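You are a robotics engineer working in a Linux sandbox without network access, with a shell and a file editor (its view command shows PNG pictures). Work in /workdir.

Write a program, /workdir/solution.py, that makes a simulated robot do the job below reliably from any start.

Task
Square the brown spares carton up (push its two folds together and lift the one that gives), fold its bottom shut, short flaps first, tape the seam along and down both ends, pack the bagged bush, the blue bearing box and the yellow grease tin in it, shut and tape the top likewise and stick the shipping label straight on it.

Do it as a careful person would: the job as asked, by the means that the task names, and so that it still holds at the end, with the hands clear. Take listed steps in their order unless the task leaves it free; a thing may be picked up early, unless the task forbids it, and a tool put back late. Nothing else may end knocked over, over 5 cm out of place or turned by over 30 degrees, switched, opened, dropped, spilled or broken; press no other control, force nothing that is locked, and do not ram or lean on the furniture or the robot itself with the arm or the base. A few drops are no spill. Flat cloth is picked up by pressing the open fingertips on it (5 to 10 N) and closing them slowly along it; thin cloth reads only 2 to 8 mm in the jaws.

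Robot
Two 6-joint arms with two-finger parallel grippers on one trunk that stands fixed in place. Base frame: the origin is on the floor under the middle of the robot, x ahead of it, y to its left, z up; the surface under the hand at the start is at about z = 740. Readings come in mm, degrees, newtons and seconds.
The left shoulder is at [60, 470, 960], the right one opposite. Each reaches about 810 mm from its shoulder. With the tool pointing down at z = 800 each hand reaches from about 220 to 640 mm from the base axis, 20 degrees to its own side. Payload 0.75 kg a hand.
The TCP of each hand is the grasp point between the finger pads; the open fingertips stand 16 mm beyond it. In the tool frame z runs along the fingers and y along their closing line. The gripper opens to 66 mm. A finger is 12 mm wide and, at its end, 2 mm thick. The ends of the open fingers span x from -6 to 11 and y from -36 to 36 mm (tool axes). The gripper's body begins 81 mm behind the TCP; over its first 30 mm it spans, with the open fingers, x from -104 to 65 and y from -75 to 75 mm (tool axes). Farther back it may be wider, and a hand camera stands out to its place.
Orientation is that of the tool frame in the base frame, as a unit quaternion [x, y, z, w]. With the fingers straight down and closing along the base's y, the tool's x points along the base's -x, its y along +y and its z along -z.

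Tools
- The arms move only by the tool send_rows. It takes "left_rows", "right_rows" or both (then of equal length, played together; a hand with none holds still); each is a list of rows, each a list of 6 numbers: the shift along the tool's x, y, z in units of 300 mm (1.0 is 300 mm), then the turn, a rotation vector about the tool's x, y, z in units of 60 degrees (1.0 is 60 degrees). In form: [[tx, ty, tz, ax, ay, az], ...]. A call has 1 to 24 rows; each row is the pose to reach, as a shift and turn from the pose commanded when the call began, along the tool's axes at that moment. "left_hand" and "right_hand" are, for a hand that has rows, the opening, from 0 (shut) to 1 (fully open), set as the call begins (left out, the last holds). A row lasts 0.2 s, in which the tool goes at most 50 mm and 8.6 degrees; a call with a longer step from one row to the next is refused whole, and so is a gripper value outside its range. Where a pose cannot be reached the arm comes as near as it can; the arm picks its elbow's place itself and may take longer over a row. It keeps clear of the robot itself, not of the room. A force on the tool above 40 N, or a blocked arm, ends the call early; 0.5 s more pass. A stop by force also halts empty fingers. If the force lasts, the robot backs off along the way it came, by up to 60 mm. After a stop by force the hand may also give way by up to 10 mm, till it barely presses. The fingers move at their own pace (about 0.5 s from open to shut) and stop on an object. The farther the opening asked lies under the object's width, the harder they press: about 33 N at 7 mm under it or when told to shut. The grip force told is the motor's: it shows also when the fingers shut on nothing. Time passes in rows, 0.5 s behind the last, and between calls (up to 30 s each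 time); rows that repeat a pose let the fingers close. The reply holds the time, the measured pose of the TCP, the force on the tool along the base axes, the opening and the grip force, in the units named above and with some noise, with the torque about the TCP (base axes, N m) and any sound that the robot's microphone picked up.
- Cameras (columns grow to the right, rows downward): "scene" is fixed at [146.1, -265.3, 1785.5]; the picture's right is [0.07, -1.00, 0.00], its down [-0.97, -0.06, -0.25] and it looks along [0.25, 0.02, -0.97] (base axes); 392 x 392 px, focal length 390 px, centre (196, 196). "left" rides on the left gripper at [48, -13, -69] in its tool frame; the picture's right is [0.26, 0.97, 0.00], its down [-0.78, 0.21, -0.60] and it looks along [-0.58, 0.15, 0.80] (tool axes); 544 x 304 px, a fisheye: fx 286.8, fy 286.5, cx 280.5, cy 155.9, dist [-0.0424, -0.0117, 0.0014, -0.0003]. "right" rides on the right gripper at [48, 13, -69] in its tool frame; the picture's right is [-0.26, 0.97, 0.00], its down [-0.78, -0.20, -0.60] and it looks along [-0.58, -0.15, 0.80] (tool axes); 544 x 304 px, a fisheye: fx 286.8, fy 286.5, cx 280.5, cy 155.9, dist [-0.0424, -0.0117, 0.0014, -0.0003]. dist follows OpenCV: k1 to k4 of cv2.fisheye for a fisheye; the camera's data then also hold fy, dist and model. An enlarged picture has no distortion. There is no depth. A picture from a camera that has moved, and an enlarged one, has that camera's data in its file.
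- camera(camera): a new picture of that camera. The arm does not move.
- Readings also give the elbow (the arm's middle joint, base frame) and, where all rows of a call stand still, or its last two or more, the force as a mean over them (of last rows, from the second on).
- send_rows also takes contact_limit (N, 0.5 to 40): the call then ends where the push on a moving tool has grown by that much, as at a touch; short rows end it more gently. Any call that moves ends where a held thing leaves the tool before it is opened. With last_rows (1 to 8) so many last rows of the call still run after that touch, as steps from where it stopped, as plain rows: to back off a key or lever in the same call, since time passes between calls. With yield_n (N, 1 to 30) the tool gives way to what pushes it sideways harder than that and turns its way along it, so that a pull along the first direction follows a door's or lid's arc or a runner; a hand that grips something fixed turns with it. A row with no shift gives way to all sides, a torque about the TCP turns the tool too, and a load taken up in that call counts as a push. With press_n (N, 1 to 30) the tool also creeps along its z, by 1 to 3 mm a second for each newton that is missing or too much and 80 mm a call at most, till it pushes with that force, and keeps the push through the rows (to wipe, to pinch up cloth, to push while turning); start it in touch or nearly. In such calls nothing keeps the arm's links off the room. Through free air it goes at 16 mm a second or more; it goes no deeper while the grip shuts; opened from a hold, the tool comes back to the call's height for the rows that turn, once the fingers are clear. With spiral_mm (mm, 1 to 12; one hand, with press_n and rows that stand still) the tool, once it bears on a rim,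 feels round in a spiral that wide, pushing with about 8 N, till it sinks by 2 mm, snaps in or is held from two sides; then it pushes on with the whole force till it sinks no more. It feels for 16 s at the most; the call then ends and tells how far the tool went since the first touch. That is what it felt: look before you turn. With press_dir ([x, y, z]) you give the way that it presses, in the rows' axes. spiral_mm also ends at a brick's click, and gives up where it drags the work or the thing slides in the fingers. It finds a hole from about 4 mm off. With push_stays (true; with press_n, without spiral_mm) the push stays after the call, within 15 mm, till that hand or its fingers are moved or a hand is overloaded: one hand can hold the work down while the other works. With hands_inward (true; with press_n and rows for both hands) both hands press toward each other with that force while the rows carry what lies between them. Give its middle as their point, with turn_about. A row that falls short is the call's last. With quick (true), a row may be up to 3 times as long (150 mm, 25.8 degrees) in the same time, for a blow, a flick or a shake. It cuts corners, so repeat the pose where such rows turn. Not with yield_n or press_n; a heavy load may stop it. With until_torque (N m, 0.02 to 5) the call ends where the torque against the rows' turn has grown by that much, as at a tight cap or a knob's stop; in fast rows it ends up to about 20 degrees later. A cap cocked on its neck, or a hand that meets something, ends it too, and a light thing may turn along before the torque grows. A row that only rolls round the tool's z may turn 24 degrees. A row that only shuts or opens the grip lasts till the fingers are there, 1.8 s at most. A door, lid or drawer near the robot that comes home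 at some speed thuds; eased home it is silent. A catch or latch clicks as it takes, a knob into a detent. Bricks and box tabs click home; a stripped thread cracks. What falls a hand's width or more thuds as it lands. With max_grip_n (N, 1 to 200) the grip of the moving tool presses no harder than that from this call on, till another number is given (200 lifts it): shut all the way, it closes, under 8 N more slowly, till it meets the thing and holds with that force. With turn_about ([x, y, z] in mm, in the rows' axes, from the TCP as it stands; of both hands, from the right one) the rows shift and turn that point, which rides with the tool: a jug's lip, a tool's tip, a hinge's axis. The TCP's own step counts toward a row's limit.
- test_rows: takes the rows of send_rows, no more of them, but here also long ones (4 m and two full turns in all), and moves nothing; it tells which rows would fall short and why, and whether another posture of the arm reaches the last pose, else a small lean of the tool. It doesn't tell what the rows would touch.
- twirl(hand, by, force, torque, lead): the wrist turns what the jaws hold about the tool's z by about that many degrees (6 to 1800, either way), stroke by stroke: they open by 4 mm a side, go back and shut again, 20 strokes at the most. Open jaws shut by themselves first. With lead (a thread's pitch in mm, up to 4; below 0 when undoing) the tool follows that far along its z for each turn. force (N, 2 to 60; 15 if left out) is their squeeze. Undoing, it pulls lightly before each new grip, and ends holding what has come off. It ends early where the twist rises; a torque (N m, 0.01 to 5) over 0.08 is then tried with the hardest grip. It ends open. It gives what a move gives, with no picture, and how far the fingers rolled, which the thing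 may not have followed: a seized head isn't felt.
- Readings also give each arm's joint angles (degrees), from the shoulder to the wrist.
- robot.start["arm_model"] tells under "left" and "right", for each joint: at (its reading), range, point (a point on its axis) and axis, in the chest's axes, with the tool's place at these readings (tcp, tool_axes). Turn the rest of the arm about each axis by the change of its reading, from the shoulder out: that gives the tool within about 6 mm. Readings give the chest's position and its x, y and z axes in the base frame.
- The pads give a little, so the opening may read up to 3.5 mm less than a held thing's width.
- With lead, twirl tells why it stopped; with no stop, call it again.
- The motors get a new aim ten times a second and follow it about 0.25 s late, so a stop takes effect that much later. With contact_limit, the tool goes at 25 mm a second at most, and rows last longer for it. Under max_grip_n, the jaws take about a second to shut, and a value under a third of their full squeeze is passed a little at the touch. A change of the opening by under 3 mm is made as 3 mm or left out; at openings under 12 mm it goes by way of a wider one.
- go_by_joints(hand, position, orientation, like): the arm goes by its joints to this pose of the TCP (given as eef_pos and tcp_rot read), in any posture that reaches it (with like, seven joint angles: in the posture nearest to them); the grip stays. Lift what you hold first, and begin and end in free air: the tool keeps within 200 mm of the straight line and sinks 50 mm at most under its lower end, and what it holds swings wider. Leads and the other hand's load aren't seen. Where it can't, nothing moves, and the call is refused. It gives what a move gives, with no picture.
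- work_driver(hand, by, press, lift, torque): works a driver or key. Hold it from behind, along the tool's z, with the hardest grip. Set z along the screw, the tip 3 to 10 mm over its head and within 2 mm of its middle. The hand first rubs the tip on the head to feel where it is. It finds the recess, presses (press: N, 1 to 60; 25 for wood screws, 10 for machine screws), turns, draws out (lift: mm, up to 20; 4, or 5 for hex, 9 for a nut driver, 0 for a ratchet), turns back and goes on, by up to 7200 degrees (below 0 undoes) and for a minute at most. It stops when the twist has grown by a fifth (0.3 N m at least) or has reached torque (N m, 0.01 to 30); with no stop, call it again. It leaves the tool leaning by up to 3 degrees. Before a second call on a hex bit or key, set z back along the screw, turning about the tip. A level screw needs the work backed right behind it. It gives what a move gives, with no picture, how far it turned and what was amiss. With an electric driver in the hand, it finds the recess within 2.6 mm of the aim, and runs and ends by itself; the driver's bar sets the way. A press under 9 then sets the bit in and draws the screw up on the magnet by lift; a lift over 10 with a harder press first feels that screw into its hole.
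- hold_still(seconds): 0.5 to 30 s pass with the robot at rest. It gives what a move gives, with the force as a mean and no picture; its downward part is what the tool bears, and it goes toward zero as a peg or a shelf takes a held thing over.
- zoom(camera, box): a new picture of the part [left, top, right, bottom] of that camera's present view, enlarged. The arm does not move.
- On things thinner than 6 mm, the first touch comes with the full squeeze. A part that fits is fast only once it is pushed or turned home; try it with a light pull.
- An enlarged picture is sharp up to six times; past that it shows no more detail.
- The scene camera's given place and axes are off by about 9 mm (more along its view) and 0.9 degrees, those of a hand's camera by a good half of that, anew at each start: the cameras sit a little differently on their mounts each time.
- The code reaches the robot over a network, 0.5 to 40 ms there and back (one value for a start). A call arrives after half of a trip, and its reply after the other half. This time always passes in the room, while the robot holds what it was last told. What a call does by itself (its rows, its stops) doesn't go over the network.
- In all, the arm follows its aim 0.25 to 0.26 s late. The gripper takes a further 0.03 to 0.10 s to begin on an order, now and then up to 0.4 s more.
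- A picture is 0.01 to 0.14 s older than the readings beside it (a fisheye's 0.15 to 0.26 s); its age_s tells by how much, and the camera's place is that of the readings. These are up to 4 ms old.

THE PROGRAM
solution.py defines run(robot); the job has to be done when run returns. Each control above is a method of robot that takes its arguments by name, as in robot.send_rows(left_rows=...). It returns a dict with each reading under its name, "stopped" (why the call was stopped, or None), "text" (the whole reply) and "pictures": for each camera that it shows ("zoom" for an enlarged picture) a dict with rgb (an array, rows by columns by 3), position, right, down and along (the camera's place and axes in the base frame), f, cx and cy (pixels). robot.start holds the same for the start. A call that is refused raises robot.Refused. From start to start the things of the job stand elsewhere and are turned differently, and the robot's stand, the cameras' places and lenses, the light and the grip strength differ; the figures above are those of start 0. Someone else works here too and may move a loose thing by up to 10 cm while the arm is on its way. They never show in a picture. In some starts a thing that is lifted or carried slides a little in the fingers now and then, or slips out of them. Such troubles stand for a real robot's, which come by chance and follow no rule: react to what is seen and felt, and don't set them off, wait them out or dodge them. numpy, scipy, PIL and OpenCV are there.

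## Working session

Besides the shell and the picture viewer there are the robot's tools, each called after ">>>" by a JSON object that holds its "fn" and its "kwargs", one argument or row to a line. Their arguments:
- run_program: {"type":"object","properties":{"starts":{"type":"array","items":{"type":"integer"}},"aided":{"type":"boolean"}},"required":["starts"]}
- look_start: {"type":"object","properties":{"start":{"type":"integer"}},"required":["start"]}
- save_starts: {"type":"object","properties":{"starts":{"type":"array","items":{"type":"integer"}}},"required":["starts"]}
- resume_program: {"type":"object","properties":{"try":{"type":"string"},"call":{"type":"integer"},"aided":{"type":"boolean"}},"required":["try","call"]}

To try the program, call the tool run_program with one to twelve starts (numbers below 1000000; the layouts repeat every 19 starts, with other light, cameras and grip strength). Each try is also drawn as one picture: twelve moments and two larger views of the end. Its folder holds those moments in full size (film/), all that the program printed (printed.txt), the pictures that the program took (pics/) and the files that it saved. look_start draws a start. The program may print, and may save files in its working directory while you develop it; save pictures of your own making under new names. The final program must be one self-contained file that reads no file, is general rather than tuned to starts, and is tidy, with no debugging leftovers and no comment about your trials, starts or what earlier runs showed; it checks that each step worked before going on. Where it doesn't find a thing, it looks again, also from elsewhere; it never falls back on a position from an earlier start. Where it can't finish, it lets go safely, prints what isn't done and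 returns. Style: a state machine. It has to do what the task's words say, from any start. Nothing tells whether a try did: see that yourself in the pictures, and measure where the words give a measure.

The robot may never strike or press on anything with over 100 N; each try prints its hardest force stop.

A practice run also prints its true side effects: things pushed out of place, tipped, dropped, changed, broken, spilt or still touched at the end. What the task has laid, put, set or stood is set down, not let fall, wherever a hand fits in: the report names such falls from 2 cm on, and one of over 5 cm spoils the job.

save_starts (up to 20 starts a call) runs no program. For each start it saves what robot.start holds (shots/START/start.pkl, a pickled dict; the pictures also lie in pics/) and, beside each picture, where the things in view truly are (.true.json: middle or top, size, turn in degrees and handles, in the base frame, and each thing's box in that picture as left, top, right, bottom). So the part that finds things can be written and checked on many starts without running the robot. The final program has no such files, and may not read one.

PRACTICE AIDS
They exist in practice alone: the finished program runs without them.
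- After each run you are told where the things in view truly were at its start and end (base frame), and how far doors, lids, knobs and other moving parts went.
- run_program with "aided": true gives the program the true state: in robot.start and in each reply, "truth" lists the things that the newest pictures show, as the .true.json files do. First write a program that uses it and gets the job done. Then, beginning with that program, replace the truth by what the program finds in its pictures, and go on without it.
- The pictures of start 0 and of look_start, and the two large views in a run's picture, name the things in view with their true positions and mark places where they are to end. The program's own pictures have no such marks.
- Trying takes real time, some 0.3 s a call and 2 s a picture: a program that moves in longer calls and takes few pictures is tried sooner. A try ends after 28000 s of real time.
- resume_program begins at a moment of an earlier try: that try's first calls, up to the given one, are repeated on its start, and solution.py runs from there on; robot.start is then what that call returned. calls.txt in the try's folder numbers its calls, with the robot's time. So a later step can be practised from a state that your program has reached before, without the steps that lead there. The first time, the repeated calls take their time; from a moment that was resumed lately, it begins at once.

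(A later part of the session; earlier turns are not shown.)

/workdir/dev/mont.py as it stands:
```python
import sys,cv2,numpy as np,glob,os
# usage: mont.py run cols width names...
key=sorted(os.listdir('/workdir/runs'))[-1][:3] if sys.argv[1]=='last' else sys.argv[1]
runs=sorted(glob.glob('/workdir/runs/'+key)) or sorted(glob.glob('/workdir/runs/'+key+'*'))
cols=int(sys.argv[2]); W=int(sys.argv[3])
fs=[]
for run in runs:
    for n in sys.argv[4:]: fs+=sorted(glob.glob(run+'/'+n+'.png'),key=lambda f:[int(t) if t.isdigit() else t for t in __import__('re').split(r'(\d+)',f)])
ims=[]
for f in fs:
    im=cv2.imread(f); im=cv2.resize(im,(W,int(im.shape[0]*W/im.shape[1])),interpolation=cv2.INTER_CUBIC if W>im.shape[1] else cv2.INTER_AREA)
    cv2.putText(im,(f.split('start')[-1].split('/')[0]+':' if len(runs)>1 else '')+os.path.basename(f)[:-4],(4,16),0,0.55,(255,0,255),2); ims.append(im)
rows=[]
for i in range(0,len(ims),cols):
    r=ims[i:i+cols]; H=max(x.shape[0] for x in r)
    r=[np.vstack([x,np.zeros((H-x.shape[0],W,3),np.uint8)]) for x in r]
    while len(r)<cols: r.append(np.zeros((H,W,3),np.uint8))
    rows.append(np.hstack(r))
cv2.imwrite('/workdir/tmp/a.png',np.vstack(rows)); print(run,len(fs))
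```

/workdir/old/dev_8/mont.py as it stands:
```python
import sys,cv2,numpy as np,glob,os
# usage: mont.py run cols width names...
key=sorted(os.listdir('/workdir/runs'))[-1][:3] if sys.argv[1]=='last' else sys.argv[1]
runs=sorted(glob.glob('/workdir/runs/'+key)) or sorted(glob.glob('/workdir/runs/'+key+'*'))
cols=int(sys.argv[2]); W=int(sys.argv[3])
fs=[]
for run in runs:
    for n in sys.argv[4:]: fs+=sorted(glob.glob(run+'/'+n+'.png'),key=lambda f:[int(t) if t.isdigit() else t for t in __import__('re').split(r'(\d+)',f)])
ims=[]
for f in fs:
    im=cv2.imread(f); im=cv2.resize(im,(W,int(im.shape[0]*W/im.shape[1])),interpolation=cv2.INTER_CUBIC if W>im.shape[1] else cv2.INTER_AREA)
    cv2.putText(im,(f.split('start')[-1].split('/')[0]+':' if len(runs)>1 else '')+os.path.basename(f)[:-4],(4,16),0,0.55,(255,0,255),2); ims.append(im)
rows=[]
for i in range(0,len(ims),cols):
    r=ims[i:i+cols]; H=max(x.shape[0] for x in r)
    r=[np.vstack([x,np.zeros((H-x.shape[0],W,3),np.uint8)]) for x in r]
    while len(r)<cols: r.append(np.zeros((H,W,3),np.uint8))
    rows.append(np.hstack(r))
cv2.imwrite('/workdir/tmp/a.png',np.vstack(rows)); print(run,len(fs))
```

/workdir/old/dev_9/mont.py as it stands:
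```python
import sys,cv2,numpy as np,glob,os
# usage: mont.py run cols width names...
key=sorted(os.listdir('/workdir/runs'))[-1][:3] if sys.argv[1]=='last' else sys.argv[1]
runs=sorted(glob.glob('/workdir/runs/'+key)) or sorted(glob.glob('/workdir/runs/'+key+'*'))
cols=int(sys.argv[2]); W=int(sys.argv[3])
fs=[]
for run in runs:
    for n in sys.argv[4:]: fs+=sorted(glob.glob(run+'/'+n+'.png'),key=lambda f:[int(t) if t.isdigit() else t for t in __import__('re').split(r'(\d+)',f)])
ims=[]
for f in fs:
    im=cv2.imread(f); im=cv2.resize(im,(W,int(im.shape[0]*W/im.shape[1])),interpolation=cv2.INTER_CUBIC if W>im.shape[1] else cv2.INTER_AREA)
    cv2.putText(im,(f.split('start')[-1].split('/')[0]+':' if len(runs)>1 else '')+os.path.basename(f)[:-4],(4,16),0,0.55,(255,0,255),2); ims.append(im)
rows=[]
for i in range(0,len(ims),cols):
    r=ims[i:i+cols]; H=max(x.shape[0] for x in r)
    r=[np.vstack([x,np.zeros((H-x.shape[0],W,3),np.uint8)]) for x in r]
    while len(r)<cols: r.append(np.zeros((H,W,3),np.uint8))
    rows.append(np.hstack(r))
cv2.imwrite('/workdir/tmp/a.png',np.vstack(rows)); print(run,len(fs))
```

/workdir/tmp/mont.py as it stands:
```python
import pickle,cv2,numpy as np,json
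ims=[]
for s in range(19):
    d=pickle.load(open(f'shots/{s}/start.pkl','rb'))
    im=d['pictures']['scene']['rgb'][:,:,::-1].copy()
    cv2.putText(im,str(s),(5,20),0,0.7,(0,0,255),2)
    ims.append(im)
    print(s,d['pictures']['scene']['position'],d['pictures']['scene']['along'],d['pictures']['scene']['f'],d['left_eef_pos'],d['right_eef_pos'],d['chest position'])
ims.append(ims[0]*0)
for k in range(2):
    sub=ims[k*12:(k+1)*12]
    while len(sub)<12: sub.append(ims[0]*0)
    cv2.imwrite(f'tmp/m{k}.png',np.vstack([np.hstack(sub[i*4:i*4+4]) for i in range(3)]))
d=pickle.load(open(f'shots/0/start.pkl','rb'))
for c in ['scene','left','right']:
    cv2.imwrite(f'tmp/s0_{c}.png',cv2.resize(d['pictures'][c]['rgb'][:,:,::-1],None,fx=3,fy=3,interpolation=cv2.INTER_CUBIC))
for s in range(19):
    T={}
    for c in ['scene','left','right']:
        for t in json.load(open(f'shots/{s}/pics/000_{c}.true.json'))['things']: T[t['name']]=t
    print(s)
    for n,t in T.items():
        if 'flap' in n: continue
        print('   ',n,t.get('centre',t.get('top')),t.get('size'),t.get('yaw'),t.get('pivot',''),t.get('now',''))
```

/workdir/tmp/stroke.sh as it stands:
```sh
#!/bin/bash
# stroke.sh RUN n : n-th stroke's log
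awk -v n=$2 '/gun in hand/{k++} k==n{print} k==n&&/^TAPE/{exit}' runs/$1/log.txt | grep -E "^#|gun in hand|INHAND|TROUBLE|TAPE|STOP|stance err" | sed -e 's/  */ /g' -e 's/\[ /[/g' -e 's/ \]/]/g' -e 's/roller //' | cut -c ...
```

```bash
cd /workdir && sed -n '/^# -* .*flaps/,$p' dev/p7_act.py | head -170
```

```text
# ---------------------------------------------------------------- the flaps
# top is the height of the carton's upper face once its flaps are shut.

def short_flap(side, top, fold, radius):
    """A point on a short flap's outer face, and the way into that face."""
    normal = V(0, side * cos(fold), sin(fold))
    return V(0, side * (LENGTH / 2 - radius * sin(fold)), top - 2 * CARD + radius * cos(fold)) + CARD * normal, -normal


def upright_flaps(stance, top):
    return [block(stance @ shift(side * (WIDTH + CARD) / 2, 0, top - CARD + FLAP / 2), CARD, LENGTH - 6, FLAP) for side in (1, -1)]


def fold_short_flaps(rig, stance, top, blocks):
    """Lay both short flaps over at once, so that their pushes cancel."""
    ways = {}
    rig.grip(dict.fromkeys(HANDS, 30), 2)
    for hand, side in SIDE.items():
        def make(lean, flip):
            points = [short_flap(side, top, fold, 70 - fold / 20)[0] + V(0, side * 5 * cos(fold), 5 * sin(lean) * sin(fold))
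                      for fold in (-15, 10, 30, 50, 70, 90)]
            way = [stance @ tips_at(point, V(0, -side * sin(lean), -cos(lean)), flip * side * X) for point in points]
            return [shift(z=50) @ way[0]] + way + way[-2:1:-1] + [shift(*stance[:3, 1] * side * 30 + Z * 70) @ way[2]]

        option, q = choose(rig.arm[hand], make, [(30, 1), (40, 1), (50, 1), (15, -1), (25, -1), (35, -1)], blocks, 30)
        ways[hand] = make(*option)
        travel(rig, hand, q, blocks + [carton_block(stance, top + FLAP)])

    def push(fold, force):
        return {hand: force * stance[:3, :3] @ short_flap(side, top, fold, 0)[1] for hand, side in SIDE.items()}

    rig.move({hand: ways[hand][1] for hand in HANDS})
    rig.move({hand: ways[hand][2] for hand in HANDS}, step=12, push=push(10, 3))
    rig.move({hand: ways[hand][3:7] for hand in HANDS}, step=13, push=push(90, 4.5))
    show(rig, 'shorts')  # DEV
    rig.move({hand: ways[hand][7:] for hand in HANDS}, step=30, push=push(0, 0))


def crease_short_flap(rig, stance, top, side, blocks):
    """Pinch a short flap against its wall with the right hand, so that it springs back only to level."""
    def pose(inner, opening, flip):
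        return stance @ tips_at(V(0, inner[1] + side * (opening / 2 + 1), inner[2]), -Z, flip * Y)

    def make(flip):
        points = [short_flap(side, top, fold, 54)[0] for fold in (35, 50, 70, 90)]
        way = [pose(point, 66, flip) for point in [points[0] + 35 * Z] + points[1:]]
        way += [pose(V(0, side * (END + room - opening - 1), top - 2 * CARD - depth), opening, flip)
                for opening, room, depth in ((66, 4, 15), (48, 3, 26), (30, 1, 28), (11, 0, 28))]
        return way + [way[-2], shift(z=140) @ way[-2]]

    option, q = choose(rig.arm['right'], make, [(1,), (-1,)], blocks)
    way = make(*option)
    travel(rig, 'right', q, blocks + [carton_block(stance, top + 33)] + upright_flaps(stance, top))
    rig.grip({'right': 66}, 2)
    rig.move({'right': way[1:5]}, step=10, push={'right': -5 * Z})
    show(rig, 'down', ['right'])  # DEV
    for T, opening, force in zip(way[5:8], (48, 30, 0), (5, 2, 0)):
        with suppress(Trouble):  # a flap that gives in the jaws counts as a lost load
            rig.move({'right': T}, step=6, grip={'right': opening}, push={'right': -force * Z})
    if rig.width('right') > 12:
        rig.grip({'right': 0})
    show(rig, 'pinch', ['right'])  # DEV
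    pinched = rig.width('right')
    rig.move({'right': way[8:]}, step=20, grip={'right': 40})
    expect(4.5 < pinched < 13, 'the short flap was not pinched to its wall')


def fold_long_flaps(rig, stance, top, blocks):
    """Lay both long flaps over at once, so that their pushes cancel; the left hand ends holding both down."""
    hinge = V(WIDTH / 2 + 8, top + 3)  # about which the fingertips swing

    def radius(fold):
        return np.interp(fold, [0, 35, 90], [68, 64, 72])

    def pose(hand, lean, x, y, z):
        return stance @ tips_at(V(x, y, z), V(0, -SIDE[hand] * sin(lean), -cos(lean)), SIDE[hand] * X)

    def on_flap(hand, lean, fold):
        x, z = hinge + radius(fold) * V(-sin(fold), cos(fold))
        return pose(hand, lean, SIDE[hand] * x, 30 - SIDE[hand] * 20, z)

    def handover(lean):
        return [on_flap('left', lean, fold) for fold in (70, 50, 30)] + [
            pose('left', lean, x, y, top + z) for x, y, z in ((50, 70, 95), (14, 85, 80), (14, 85, 30), (0, 85, 3))]

    def make(hand, lean):
        way = [on_flap(hand, lean, fold) for fold in (-16, 10, 30, 50, 70, 90)]
        return [shift(*stance[:3, 1] * SIDE[hand] * 20 + 55 * Z) @ way[0]] + way + (handover(lean) if hand == 'left' else [])

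    def reached(hand):
        """The flap's angle; less where the fingertips have slid toward its hinge."""
        x, _, z = apply(inv(stance) @ rig.pose(hand), V(3, 0, 16))
        arm = V(z - hinge[1], hinge[0] - SIDE[hand] * x)
        return bearing(arm) - 1.2 * max(0, radius(bearing(arm)) - 12 - norm(arm))

    leans, joints = choose_both(rig, make, {'left': (43, 48, 55), 'right': (48, 55)}, blocks)
    rig.grip(dict.fromkeys(HANDS, 0), 2)
    for hand in HANDS:
        travel(rig, hand, joints[hand], blocks + [carton_block(stance, top + FLAP)])
    rig.move({hand: on_flap(hand, leans[hand], -16) for hand in HANDS})
    fold, extra = -5, dict.fromkeys(HANDS, 0.0)  # the inward force that each soft arm needs besides, to keep up
    for _ in range(16):
        goal = min(fold + 15, 90)
        force = 4.5 + goal / 30
        rig.move({hand: [on_flap(hand, leans[hand], goal)] * 2 for hand in HANDS}, step=10, push={
            hand: stance[:3, :3] @ V(-side * (force * cos(goal) + extra[hand]), 0, -force * sin(goal) - 3 * cos(goal)) for hand, side in SIDE.items()})
        fold = min(map(reached, HANDS))
        say('   long %.0f -> %.0f %.0f' % (goal, *map(reached, HANDS)), 'extra', V(*extra.values()), *[apply(inv(stance) @ rig.pose(h), V(3, 0, 16)) - top * Z for h in HANDS])  # DEV
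        if goal == 90 and fold > 85:
            break
        for hand, side in SIDE.items():
            extra[hand] = np.clip(extra[hand] + side * (rig.pose(hand) - rig.aim(hand))[:3, 3] @ stance[:3, 0] / 10, -3, 6)
    expect(fold > 85, 'a long flap does not go down')
    show(rig, 'longs')  # DEV
    way = handover(leans['left'])
    rig.move({'left': way[:5]}, step=25, push={'left': NO_PUSH})
    rig.move({'left': way[4:5] * 2 + way[5:6]}, step=12, grip={'left': 66}, push={'left': -1.5 * stance[:3, 0]})
    rig.move({'left': way[6]}, step=8, push={'left': -4 * Z})
    rig.stay(['left'], push={'left': -12 * Z})
    rig.move({'right': shift(*stance[:3, :3] @ V(-50, -50, 80)) @ rig.aim('right')}, push={'right': NO_PUSH})
    show(rig, 'hold')  # DEV
    x, _, z = (inv(stance) @ (rig.pose('left') - rig.aim('left')))[:3, 3]
    expect(abs(x) < 20 and abs(z) < 9, 'the long flaps do not lie flat')
```

```bash
cd /workdir && sed -n '153,182p' runs/094_start29/log.txt | cut -c1-150;  sed -n '213,262p' runs/094_start29/log.txt | grep -v -E "CHOSE|rest " | cut -c1-150
```

```text
== fold_longs #223 t 352
   STANCE [ 402.5 -179.9] 33.4 share 0.87 400 
   stance err [-1.5 -4.6 -1.6]
   TRUTH  carton@[ 330 -225  876] y-55.0 t90
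CHOSE both 75 (24, 48, array([52., 45., 32.,  2., 57., -4.])) (26, 55, array([  17.,   -1.,  106.,   54.,   92., -107.]))
   long 10 -> 7 13 extra [0. 0.] [84.8 12.  69.6] [-79.4  43.4  61.2]
   long 22 -> 19 25 extra [ 0.3 -0.2] [71.5 11.7 65.9] [-67.7  44.4  57.7]
   long 34 -> 30 38 extra [ 0.6 -0.3] [59.7 11.5 59.9] [-55.9  45.5  51.2]
   long 45 -> 39 49 extra [ 0.9 -0.4] [51.1 11.  54.9] [-46.3  46.2  43.8]
   long 54 -> 48 58 extra [ 1.3 -0.4] [40.5 11.4 50.2] [-39.6  47.2  35.8]
   long 63 -> 62 67 extra [ 1.5 -0.4] [20.  12.3 41.5] [-34.6  48.1  28.3]
   long 77 -> 77 78 extra [ 0.3 -0.2] [24.7 12.6 18.7] [-26.   49.6  16.8]
   long 90 -> 88 91 extra [ 0.3 -0. ] [12.6 11.6  5.9] [-21.4  49.1   1.9]
#237 longs l p [ 401 -155  950] e [-7.9 -3.4  2.9] F [-1 -1 13] w 0.0 q [62 49 46 -8 40  8]
#237 longs r p [ 364 -160  945] e [ 0.1 -0.9 -1.1] F [-5 -5 10] w 0.0 q [  23   23   98   57   79 -116]
#242 hold l p [ 351 -100  945] e [ 0.4  1.2 -2.3] F [-1  1 13] w 65.9 q [ 65  32  77 -17  26  23]
#242 hold r p [ 350 -229 1024] e [ 0.  -0.3 -1.9] F [ 2  1 -1] w 0.0 q [  15   10  100   53   91 -112]
== take_gun #242 t 384
   STANCE [ 424.5 -164.7] 35.6 share 0.59 400 
   stance err [-3.1 -2.7 -1.4]
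   TRUTH  carton@[ 356 -213  876] y-53.0 t90 bbf=22 bw=91 fbf=90 lbf=91 ltf=7 lw=89 rbf=90 rw=89
CHOSE right look_from.make [60.   0.3 -0.5 -1. ] 6 [-11.   8.  90.  -2.  83.  27.]
      rest 1.00 0.95
      rest 1.00 0.61
      rest 1.00 0.34
      rest 1.00 0.18
   GUN [ 529. -651.] 9
   gun 71 (420, -600, 960, 0) 45 [-40.  15. 112.  47.  36. 102.]
#251 at r p [ 462 -690  757] e [ 0.  -0.6 -0.7] F [-2  2  2] w 45.0 q [-40  34 114  77  26  68]
== tape #256 t 425
== check_tape #309 t 531
   STANCE [ 468.8 -136.8] 22.2 share 0.58 400 
   stance err [-2.5 -3.  -0.8]
   TRUTH  carton@[ 390 -167  876] y-67.0 t90
ASTRAY [81.3  0.2  0.   0.   0.  -9.8] 0
#316 squeeze l p [420  -7 903] e [-0.5 -1.9  3.8] F [-8 14  0] w 0.0 q [ 42  33  99 112  38   3]
#316 squeeze r p [ 517 -268  901] e [-2.6  1.3 -1. ] F [  8 -11  -2] w 49.8 q [ 2 38 86 68 78 31]
#317 turned l p [333 -61 924] e [ 0.1 -2.5  5.3] F [-8 10  0] w 0.0 q [ 56  28 102 128  29  -5]
#317 turned r p [ 470 -302  919] e [-2.5 -1.1 -3. ] F [  8 -10  -1] w 49.8 q [-1 34 91 61 88 26]
== check_tape #320 t 553
   STANCE [ 398.4 -181. ] 31.3 share 0.49 400 
   STANCE [ 397.9 -180.8] 31.0 share 0.42 264 
   STANCE [ 396.5 -180.7] 33.0 share 0.56 400 
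   stance err [-4.4 -0.7  0. ]
   TRUTH  carton@[ 327 -225  876] y-57.0 t90 bbf=28 bw=91 fbf=53 lbf=91 lw=89 rbf=89 rw=89
TAPE [3.4 0.  0. ]
== ready_gun #337 t 592
   STANCE [ 398.5 -180.9] 31.3 share 0.49 400 
   STANCE [ 436.9 -147.4] 36.9 share 0.39 269 
   STANCE [ 396.6 -180.5] 32.8 share 0.56 400 
   stance err [-4.3 -0.6 -0.2]
   TRUTH  carton@[ 327 -225  876] y-57.0 t90 bbf=28 bw=91 fbf=53 lbf=91 lw=89 rbf=89 rw=89
   GUN [ 525. -650.] 10 err [-6.3  0.3 -0.2]
   gun 71 (420, -600, 960, 0) 42 [-41.  15. 112.  48.  37. 102.]
== fold_longs #347 t 623
   STANCE [ 398.7 -181.1] 31.5 share 0.50 400 
   STANCE [ 397.7 -181. ] 30.5 share 0.42 261 
   STANCE [ 396.6 -180.7] 32.9 share 0.55 400 
   stance err [-4.3 -0.8 -0.1]
   TRUTH  carton@[ 327 -225  876] y-57.0 t90 bbf=28 bw=91 fbf=53 lbf=91 lw=89 rbf=89 rw=89
   long 10 -> 33 13 extra [0. 0.] [53.3 12.6 63. ] [-79.6  45.9  62.7]
   long 28 -> 41 33 extra [-2.8 -0.2] [50.4 13.3 52.6] [-60.7  45.9  52.7]
   long 48 -> 48 54 extra [-3.  -0.4] [45.2 12.6 45.9] [-43.4  47.   38.9]
   long 63 -> 54 70 extra [-2.9 -0.5] [44.9 12.  38.4] [-32.4  47.9  25.3]
   long 69 -> 59 75 extra [-1.6 -0.5] [45.7 11.6 31.5] [-30.   47.3  20.1]
   long 74 -> 65 81 extra [ 0.  -0.3] [42.2 11.5 26.6] [-27.   47.5  13.9]
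   long 80 -> 70 85 extra [ 1.6 -0.3] [39.3 10.8 22.2] [-26.   47.4   8.3]
```

```bash
cd /workdir && cat > tmp/t2.py <<'E'
import re,glob
for f in sorted(glob.glob('runs/07[5-9]_*/log.txt')+glob.glob('runs/08[0-2]_*/log.txt')+glob.glob('runs/09[14]_start*/log.txt')):
    L=open(f).read().splitlines(); out=[]
    for i,l in enumerate(L):
        if l.startswith('== take_gun') and i>3 and any('hold' in x for x in L[i-4:i]):
            sh=[x for x in L[i:i+4] if 'STANCE' in x]; t=[x for x in L[i:i+6] if 'TRUTH' in x]
            s=[x for x in L[i:i+60] if x.startswith('# ')]
            if not sh or not s: continue
            fl=re.findall(r'[fb][bt]f=(-?\d+)',t[0]) if t else []
            out.append('%s/%s%s'%(re.search(r'L \[\s*(-?\d+)',s[0]).group(1),re.search(r'share (\S+)',sh[-1]).group(1),'!' if any(5<int(v)<80 for v in fl) else ''))
    if out: print(f.split('/')[1],*out)
E
python3 tmp/t2.py; tmp/stroke.sh 094_start34 2;  tmp/stroke.sh 094_start135 1
```

```text
075_start20 -2/0.66 1/0.93
075_start21 1/0.72 2/0.84
075_start22 -3/0.97 10/0.94 2/0.96
075_start29 -23/0.65! 9/0.86
075_start30 2/0.99
075_start31 -6/0.90
075_start32 5/0.93 6/0.94 2/0.94
075_start36 -3/0.66 8/0.86 1/0.80 1/0.81
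075_start37 2/0.67
091_start130 2/0.86 12/0.88
091_start135 4/0.81 2/0.88 -1/0.86
091_start26 -3/0.94 -3/0.95 1/0.92 0/0.94
091_start29 -0/0.87
091_start30 1/0.99 9/0.98
091_start37 4/0.62
094_start1 2/0.82 1/0.90 -1/0.94
094_start135 2/0.80 -0/0.87 7/0.89 1/0.85
094_start26 2/0.95 -4/0.95 1/0.94
094_start29 -23/0.59! 3/0.87 3/0.86 2/0.84 2/0.85
094_start31 -3/0.76
094_start34 0/0.99 7/0.98 2/0.98 2/0.97
094_start37 1/0.66 4/0.77
094_start8 -1/0.74 6/1.00 2/0.98
 gun in hand: [-4.7 -0.1 -36.5] [1.5 0.8 3.2 0.2 12.7 -0.2]
 INHAND mid [2.3 3.6 0.3] handle [2.5 1.6 -5.1] roller~ [1.9 6.6 8.5] w 21.9 21.3
# 525 [-165.7 -57. -50.] [0. 0.] [1.1 -166.4 -56.3] w 21.9 felt 0.1 L [7. 95. 122.]
# 526 [-141.7 -57. -50.] [0. 0.] [-2.4 -140.7 -58.6] w 21.9 felt -0.6 L [7. 95. 122.]
# 527 [-135.7 -57. -50.] [5. 0.] [-2. -132.7 -56.1] w 21.9 felt 3.3 L [7. 95. 122.]
# 528 [-135.7 -57. -50.] [7.5 0.] [-2.1 -132.6 -55.2] w 21.9 felt 4.0 L [7. 95. 122.]
# 529 [-135.7 -57. -50.] [9.2 0.] [-2.1 -126.3 -54.4] w 23.0 felt 4.5 L [7. 95. 121.]
# 530 [-135.7 -40. -50.] [9.2 0.] [-5. -123.6 -40.5] w 23.2 felt 7.0 L [7. 95. 121.]
# 531 [-135.7 -20. -50.] [9.2 0.] [-4.1 -123.8 -18.2] w 23.2 felt 4.7 L [7. 95. 121.]
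# 532 [-135.7 -4. -50.] [9.2 0.] [-4.1 -123.7 -2.] w 23.2 felt 5.3 L [7. 95. 121.]
# 535 [-104.3 19. 10.] [0. 0.] [-0.8 -104.6 21.] w 21.9 felt -0.1 L [7. 96. 122.]
# 536 [-104.3 14. 10.] [1. -9.] [-2.8 -102.7 12.1] w 21.9 felt 0.0 L [7. 96. 122.]
# 537 [-75. 12.1 14.] [0. -9.] [-0.4 -80.8 10.2] w 21.9 felt 1.9 L [7. 95. 122.]
# 538 [-30. 10.2 17.] [0. -9.] [-0.4 -37.5 9.5] w 21.9 felt 2.2 L [7. 95. 122.]
# 539 [10. 9.5 18.] [0. -9.] [0. 1.8 9.3] w 21.9 felt -3.0 L [7. 95. 122.]
# 544 [50. 9.8 20.] [0. -9.] [0.3 42.8 9.1] w 21.9 felt -2.8 L [67. 95. 120.]
# 545 [90. 9.1 22.] [0. -9.] [0. 84.9 8.8] w 21.9 felt -3.0 L [67. 95. 120.]
# 546 [128.7 8.8 22.] [0. -9.] [1.7 121.9 8.3] w 21.9 felt -3.1 L [67. 95. 120.]
# 547 [128.7 14. 26.] [0. 0.] [-0.8 130.3 15.] w 21.9 felt -0.2 L [67. 95. 120.]
# 549 [143.4 -17. 59.] [0. 0.] [-0.6 141.9 -14.] w 21.9 felt -0.3 L [67. 95. 120.]
# 550 [135.4 -17. 59.] [-5. 0.] [-2. 128.3 -17.8] w 23.2 felt 2.8 L [67. 95. 121.]
# 551 [135.4 -31. 59.] [-5. 0.] [-0.4 128.2 -29.6] w 23.2 felt 3.4 L [67. 95. 121.]
# 552 [135.4 -45. 59.] [-5. 0.] [-0.3 128.2 -39.4] w 23.2 felt 1.4 L [67. 95. 121.]
# 553 [130.4 -45. 59.] [-5. 0.] [-2.6 127.6 -46.8] w 23.2 felt 4.3 L [67. 95. 121.]
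# 554 [130.4 -57. 59.] [-5. 0.] [-1.2 127.1 -55.1] w 23.2 felt 2.9 L [67. 95. 121.]
# 556 [137.1 -52. 22.] [-3. 0.] [-0.1 137.4 -46.8] w 23.2 felt 1.0 L [67. 95. 120.]
# 557 [155.1 -52. 45.] [0. 0.] [-1.1 156.4 -49.5] w 23.2 felt -0.5 L [67. 95. 120.]
# 558 [161.1 50. 30.] [0. 0.] [-1. 161.9 49.4] w 23.2 felt -0.1 L [67. 95. 120.]
# 559 [-190.7 45. 0.] [0. 0.] [0.7 -193.2 46.4] w 23.2 felt 0.2 L [67. 95. 120.]
#567 down r p [390 -598 762] e [2.3 -0.9 3.5] F [-3 2 5] w 21.9 q [-34 24 140 113 26 30]
 stance err [-2.9 -3.5 -0.5]
TAPE [100. 0. 9.1]
 gun in hand: [-1.4 2.8 -19.5] [-0. 0.8 3.8 -0.6 7.4 0.4]
 INHAND mid [3.2 -0.7 -3.3] handle [4.1 -0.9 -14.6] roller~ [1.8 -0.4 13.7] w 21.9 28.6
# 247 [-165.7 -57. -50.] [0. 0.] [0.4 -165.3 -56.7] w 21.9 felt 0.4 L [2. 97. 205.]
# 248 [-141.7 -57. -50.] [0. 0.] [-1. -141.8 -57.4] w 21.9 felt -0.3 L [2. 97. 205.]
# 249 [-135.7 -57. -50.] [5. 0.] [-0.2 -139.8 -56.5] w 21.9 felt 4.7 L [2. 97. 204.]
# 250 [-135.7 -57. -50.] [5.9 0.] [-0. -138.7 -55.9] w 21.9 felt 4.7 L [2. 97. 204.]
# 251 [-135.7 -57. -50.] [6.7 0.] [-0.8 -137.8 -56.4] w 21.9 felt 6.0 L [2. 97. 205.]
# 252 [-135.7 -40. -50.] [6.7 0.] [-0.8 -134.1 -40.1] w 21.9 felt 6.0 L [2. 97. 206.]
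# 253 [-135.7 -20. -50.] [6.7 0.] [-2.1 -133.5 -21.3] w 21.9 felt 5.4 L [2. 97. 206.]
# 254 [-135.7 -4. -50.] [6.7 0.] [-2.9 -132.1 -5.2] w 21.9 felt 5.5 L [2. 97. 205.]
# 257 [-112. 19. 10.] [0. 0.] [1.8 -114.1 21.2] w 21.9 felt 0.2 L [2. 97. 204.]
# 258 [-112. 14. 10.] [1. -9.] [-4.9 -107.6 12.5] w 21.9 felt 0.3 L [2. 97. 204.]
# 259 [-75. 12.5 14.] [0. -9.] [-2.7 -83.7 9.1] w 21.9 felt 2.4 L [2. 97. 204.]
# 260 [-30. 9.1 17.] [0. -9.] [0.2 -38.3 8.2] w 21.9 felt 2.8 L [2. 97. 204.]
# 261 [10. 8.2 18.] [0. -9.] [-1.3 2.7 6.1] w 21.9 felt -2.9 L [2. 97. 204.]
# 266 [50. 6. 20.] [0. -9.] [-8.1 51.3 -6.8] w 21.9 felt -1.6 L [67. 94. 204.]
# 267 [90. 2. 22.] [0. -9.] [-9.5 93.8 -13.] w 21.9 felt 0.0 L [67. 94. 204.]
# 268 [121. 2. 22.] [0. -9.] [-10.4 124.4 -11.9] w 21.9 felt 0.1 L [67. 94. 204.]
# 269 [121. 14. 26.] [0. 0.] [-0.9 120.9 13.9] w 21.9 felt 0.1 L [67. 94. 204.]
# 271 [135.7 -17. 63.] [0. 0.] [0.1 136.1 -14.2] w 21.9 felt -0.1 L [67. 95. 205.]
# 272 [127.7 -17. 63.] [-5. 0.] [-0.3 124.3 -17.1] w 21.9 felt 2.2 L [67. 95. 205.]
# 273 [127.7 -17. 63.] [-7.5 0.] [1.2 121.7 -16.4] w 21.9 felt 4.0 L [67. 95. 205.]
# 274 [127.7 -17. 63.] [-9.2 0.] [2.8 116.6 -14.3] w 22.4 felt 4.2 L [67. 95. 205.]
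# 275 [127.7 -17. 63.] [-10.6 0.] [2.4 112.4 -13.2] w 22.4 felt 4.2 L [67. 95. 205.]
# 276 [127.7 -17. 63.] [-12. 0.] [3.2 108.6 -12.1] w 22.7 felt 3.8 L [67. 95. 205.]
# 277 [127.7 -31. 63.] [-12. 0.] [2.2 98.4 -16.2] w 22.7 felt 0.0 L [67. 95. 205.]
TROUBLE tape the gun is caught on the carton's edge | expect:117 < on_wall:1826 < run:1876 < tape:2393
#287 down r p [358 -658 759] e [-0.6 0.1 0.8] F [-2 2 2] w 21.9 q [-48 25 137 94 28 35]
 stance err [0.2 -1.7 -0.4]
#301 squeeze l p [300 -53 907] e [0.5 -1.7 4.] F [-8 14 2] w 0.0 q [60 27 110 -41 -29 -16]
#301 squeeze r p [419 -303 900] e [-2.3 0.7 -1.2] F [9 -12 -2] w 50.0 q [-1 26 110 62 79 14]
#302 turned l p [279 -70 927] e [0.2 -0.3 4.3] F [-6 13 1] w 0.0 q [63 25 108 -39 -24 -14]
#302 turned r p [395 -322 919] e [-3.3 1.6 -2.4] F [6 -10 1] w 50.0 q [-4 20 115 60 81 14]
 stance err [-0.9 -0.4 -0.2]
TAPE [6.8 0. 0.]
```

```bash
cd /workdir && for r in 1 135 34 37 8 26 29 31; do echo "-- $r"; grep -E "gun in hand|INHAND|^#[0-9]+ at r .*w 4[45]" runs/094_start$r/log.txt | sed -e 's/  */ /g' -e 's/\[ /[/g' -e 's/ \]/]/g' | awk '/ at r /{a=$0; sub(/ w .*/,"",a); sub(/.* p /,"",a)} /gun in hand/{g=$0; sub(/.*\] \[/,"[",g)} /INHAND/{h=$0; sub(/ w .*/,"",h); sub(/ INHAND/,"",h); print a, "|", g, "|", h}'; done; cat tmp/ih.py | head -50
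```

```text
-- 1
[413 -690 758] e [-0.7 -1. -0.2] F [-1 1 2] | [-1.1 0. 1.1 0.7 7.2 0.4] |  mid [2. 0.2 -0.9] handle [1.7 -0.2 -3.] roller~ [2.3 0.8 2.2]
[420 -695 759] e [1.1 -4.2 1.1] F [0 1 2] | [-1.2 -1.9 0.7 0.6 6.9 1.] |  mid [1.7 2.2 -2.1] handle [1.2 2.5 -2.1] roller~ [2.6 1.8 -2.2]
[423 -696 758] e [-0.7 -1. -0.1] F [-3 1 3] | [-2.3 0.1 0.1 0.6 6.1 0.2] |  mid [1. -0. -1.3] handle [0.9 -0.8 -2.5] roller~ [1. 1.1 0.4]
-- 135
[357 -660 758] e [-1.1 -1.5 -0.2] F [-4 3 8] | [-0. 0.8 3.8 -0.6 7.4 0.4] |  mid [3.2 -0.7 -3.3] handle [4.1 -0.9 -14.6] roller~ [1.8 -0.4 13.7]
[361 -655 758] e [0.7 0.5 -0.1] F [-3 0 1] | [1.3 1.1 0.1 -0.3 4.1 0.3] |  mid [0.9 -0.9 -2.3] handle [0.1 -1.1 -6.2] roller~ [2.1 -0.6 3.5]
[361 -651 758] e [-1. 0.4 -0.1] F [0 2 2] | [1.2 -0.7 4.4 -0.1 7.1 0.2] |  mid [3.3 -0.4 -3.9] handle [3.8 -0.5 -13.] roller~ [2.4 -0.3 9.8]
[362 -651 758] e [-1.7 -1.3 0.4] F [-1 1 1] | [0.7 -1.9 -0.9 0.2 0.9 0.9] |  mid [1.5 0.5 -3.9] handle [0.6 0.9 -4.2] roller~ [2.7 -0. -3.5]
-- 34
[382 -601 761] e [1.8 -1.9 3.4] F [-4 0 8] | [-0.7 0. 1.1 0.8 9.7 0.6] |  mid [2.5 4.3 1.4] handle [1.8 3.6 -0.8] roller~ [3.5 5.5 4.8]
[389 -602 761] e [1.5 -5.3 3.3] F [-4 0 12] | [1.5 0.8 3.2 0.2 12.7 -0.2] |  mid [2.3 3.6 0.3] handle [2.5 1.6 -5.1] roller~ [1.9 6.6 8.5]
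[396 -598 761] e [-0. -1.7 3.3] F [-5 -1 10] | [0.3 -0.1 0.5 0.6 10.4 0.1] |  mid [1.7 3.6 -0.] handle [1.7 2.5 -1.1] roller~ [1.7 5.2 1.5]
[406 -598 761] e [2.3 -3.9 3.] F [-5 -1 12] | [1. 0. 1.4 0.3 12.5 -0.] |  mid [1.9 3.9 0.9] handle [1.7 2.5 -2.2] roller~ [2.1 6. 5.7]
-- 37
[356 -625 758] e [-0.3 -0.7 -0.] F [-2 1 3] | [-0.9 -0.3 -0.4 0.3 0. 0.9] |  mid [0.2 -0. 3.7] handle [0.4 1.2 2.5] roller~ [-0. -1.8 5.5]
[362 -630 758] e [-1. -0.9 0.3] F [0 1 1] | [-0.3 -0.5 -1.4 0.1 -0.1 0.9] |  mid [-0.5 0.4 4.] handle [-0.3 1.9 4.9] roller~ [-0.8 -1.7 2.7]
-- 8
[422 -705 758] e [-0.1 0.6 -0.4] F [-4 3 5] | [-2.1 -1.1 -1.9 0.2 0.6 0.7] |  mid [0.6 0.9 3.7] handle [-0.2 1.9 2.8] roller~ [1.8 -0.7 4.9]
[424 -708 758] e [-1.3 -1.1 -0.3] F [-3 1 3] | [-3.7 -2.2 -2.8 -0.4 2.3 1.2] |  mid [0.2 2.6 2.8] handle [-0.9 4.2 3.] roller~ [1.7 0.1 2.6]
[425 -708 758] e [-0.6 -0.7 -0.5] F [-4 2 5] | [-2.8 -2.5 -2.1 -0.2 2.2 1.1] |  mid [1.1 1.6 3.1] handle [0.3 3.1 2.4] roller~ [2.4 -0.6 4.2]
-- 26
[417 -594 759] e [1.1 -1.8 0.6] F [-4 1 8] | [-0.5 -1.7 2.2 0.4 -0.8 1.4] |  mid [2.4 -0.8 -3.5] handle [1.5 -1.1 -4.5] roller~ [3.8 -0.5 -2.1]
[419 -593 759] e [0.4 -1.1 0.7] F [-2 2 2] | [-0.1 -2.3 1.5 0. -1.4 1.7] |  mid [2.1 -1.1 -4.] handle [1. -0.1 -4.4] roller~ [3.8 -2.6 -3.5]
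[419 -596 759] e [0.9 -1.8 0.5] F [0 1 2] | [-0.9 -2.6 1.6 -0.1 -0.8 1.5] |  mid [1.4 -0.6 -4.6] handle [1.3 0.4 -5.3] roller~ [1.6 -2. -3.5]
-- 29
[462 -690 757] e [0. -0.6 -0.7] F [-2 2 2] | [0.8 -2.5 -0.4 -0.2 -1.6 1.5] |  mid [0.1 1.8 -4.9] handle [0.1 3.9 -4.5] roller~ [0.2 -1.2 -5.6]
[459 -689 758] e [-0.4 0.2 -0.4] F [-1 1 2] | [0.2 -2.2 -0.3 -0. -2.1 1.5] |  mid [0.4 1.7 -5.] handle [-0.7 3.3 -4.2] roller~ [1.9 -0.7 -6.2]
[459 -689 758] e [-0.4 0.2 -0.3] F [-2 1 3] | [0.5 -3.1 -0.3 0.1 -2. 1.5] |  mid [0.4 2.8 -5.3] handle [-0.6 4. -4.5] roller~ [1.9 0.8 -6.6]
[456 -690 758] e [-1.9 -0.3 0.3] F [-2 1 2] | [-0. -2.2 -1.2 0.1 -1.1 1.2] |  mid [0.1 1.8 -4.8] handle [0.2 3.4 -5.3] roller~ [-0.1 -0.6 -4.2]
[457 -690 757] e [-0.3 0.2 -0.9] F [-2 0 4] | [0.3 -3.6 -0.4 0.1 -2.2 1.6] |  mid [0.3 2.6 -5.8] handle [-0.8 4.2 -4.7] roller~ [1.8 0.3 -7.5]
-- 31
[355 -722 760] e [-0.6 -0.9 2.4] F [-4 4 11] | [-1.7 1. -3. -0.2 -1.4 0.7] |  mid [2. 0. -4.] handle [1.1 1.7 -4.9] roller~ [3.4 -2.4 -2.7]
exec(open('/workdir/dev/lib.py').read())
S=pickle.load(open('/workdir/tmp/inhand.pkl','rb'))
def view_of(s):
    v=View.__new__(View); v.__dict__.update(s[2]); return v
def err(s,grip):
    G=s[3]@inv(grip); a=apply(inv(G),s[5])-V(-38,-10,0); b=apply(inv(G),s[6])-V(-131.4,-27,0)
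    return a,b,a+(a-b)*1.5
def draw(s,grip,rays=(),shapes=None,pose=None):
    v=view_of(s); im=cv2.resize(v.rgb[:,:,::-1],None,fx=1.5,fy=1.5); im=np.clip(im.astype(float)*1.4,0,255).astype(np.uint8)
    yy,xx=np.mgrid[0:304:1.,0:544:1.]; R=v.rays(np.dstack([xx,yy]).reshape(-1,2)+.5)
    for sh,col in shapes or ((GUN_HUB,(0,255,0)),(GUN_ROLL,(255,255,0)),(box_faces((-189, -37.5, -14), (-61.3, -16.5, 13.5)),(255,0,255))):
        m=v.misses(R,s[3]@inv(grip) if pose is None else pose,sh).reshape(304,544)
        for p in crossings(m,np.abs(m)<5,5000): im[min(int(p[1]*1.5),455),min(int(p[0]*1.5),815)]=col
    for r in rays:
        for p in v.project(apply(v.pose,r*100)): cv2.circle(im,(int(p[0]*1.5),int(p[1]*1.5)),1,(0,255,255),-1)
    cv2.putText(im,'%s %d'%s[:2],(5,440),0,0.6,(255,0,255),2)
    return im
```

```bash
cd /workdir && ls runs/094_start34 | grep -E "^(wall|seam).*png" | tr '\n' ' '; grep -n "def keep" -A6 dev/harness.py | cut -c1-200; python3 dev/mont.py 094_start34 3 480 $(ls runs/094_start34 | grep -E "^(wall|seam).*png" | sed 's/.png//' | sort -k1.5n)
```

```text
seam282.png seam575.png seam673.png seam771.png wall285.png wall288.png wall578.png wall581.png wall676.png wall679.png wall774.png wall777.png 58:def keep(v,name):
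59-    if PICS: cv2.imwrite(name+'.png',v.rgb[:,:,::-1]); pickle.dump(pack(v),open(name+'.pkl','wb'))
60-    return v
61-def tr(g,tag=''):
62-    out=[]
63-    for t in sorted(g.robot.fresh,key=lambda t:t['name']):
64-        n=t['name'].replace('brown spares ','').replace('carton ','')
/workdir/runs/094_start34 12
```

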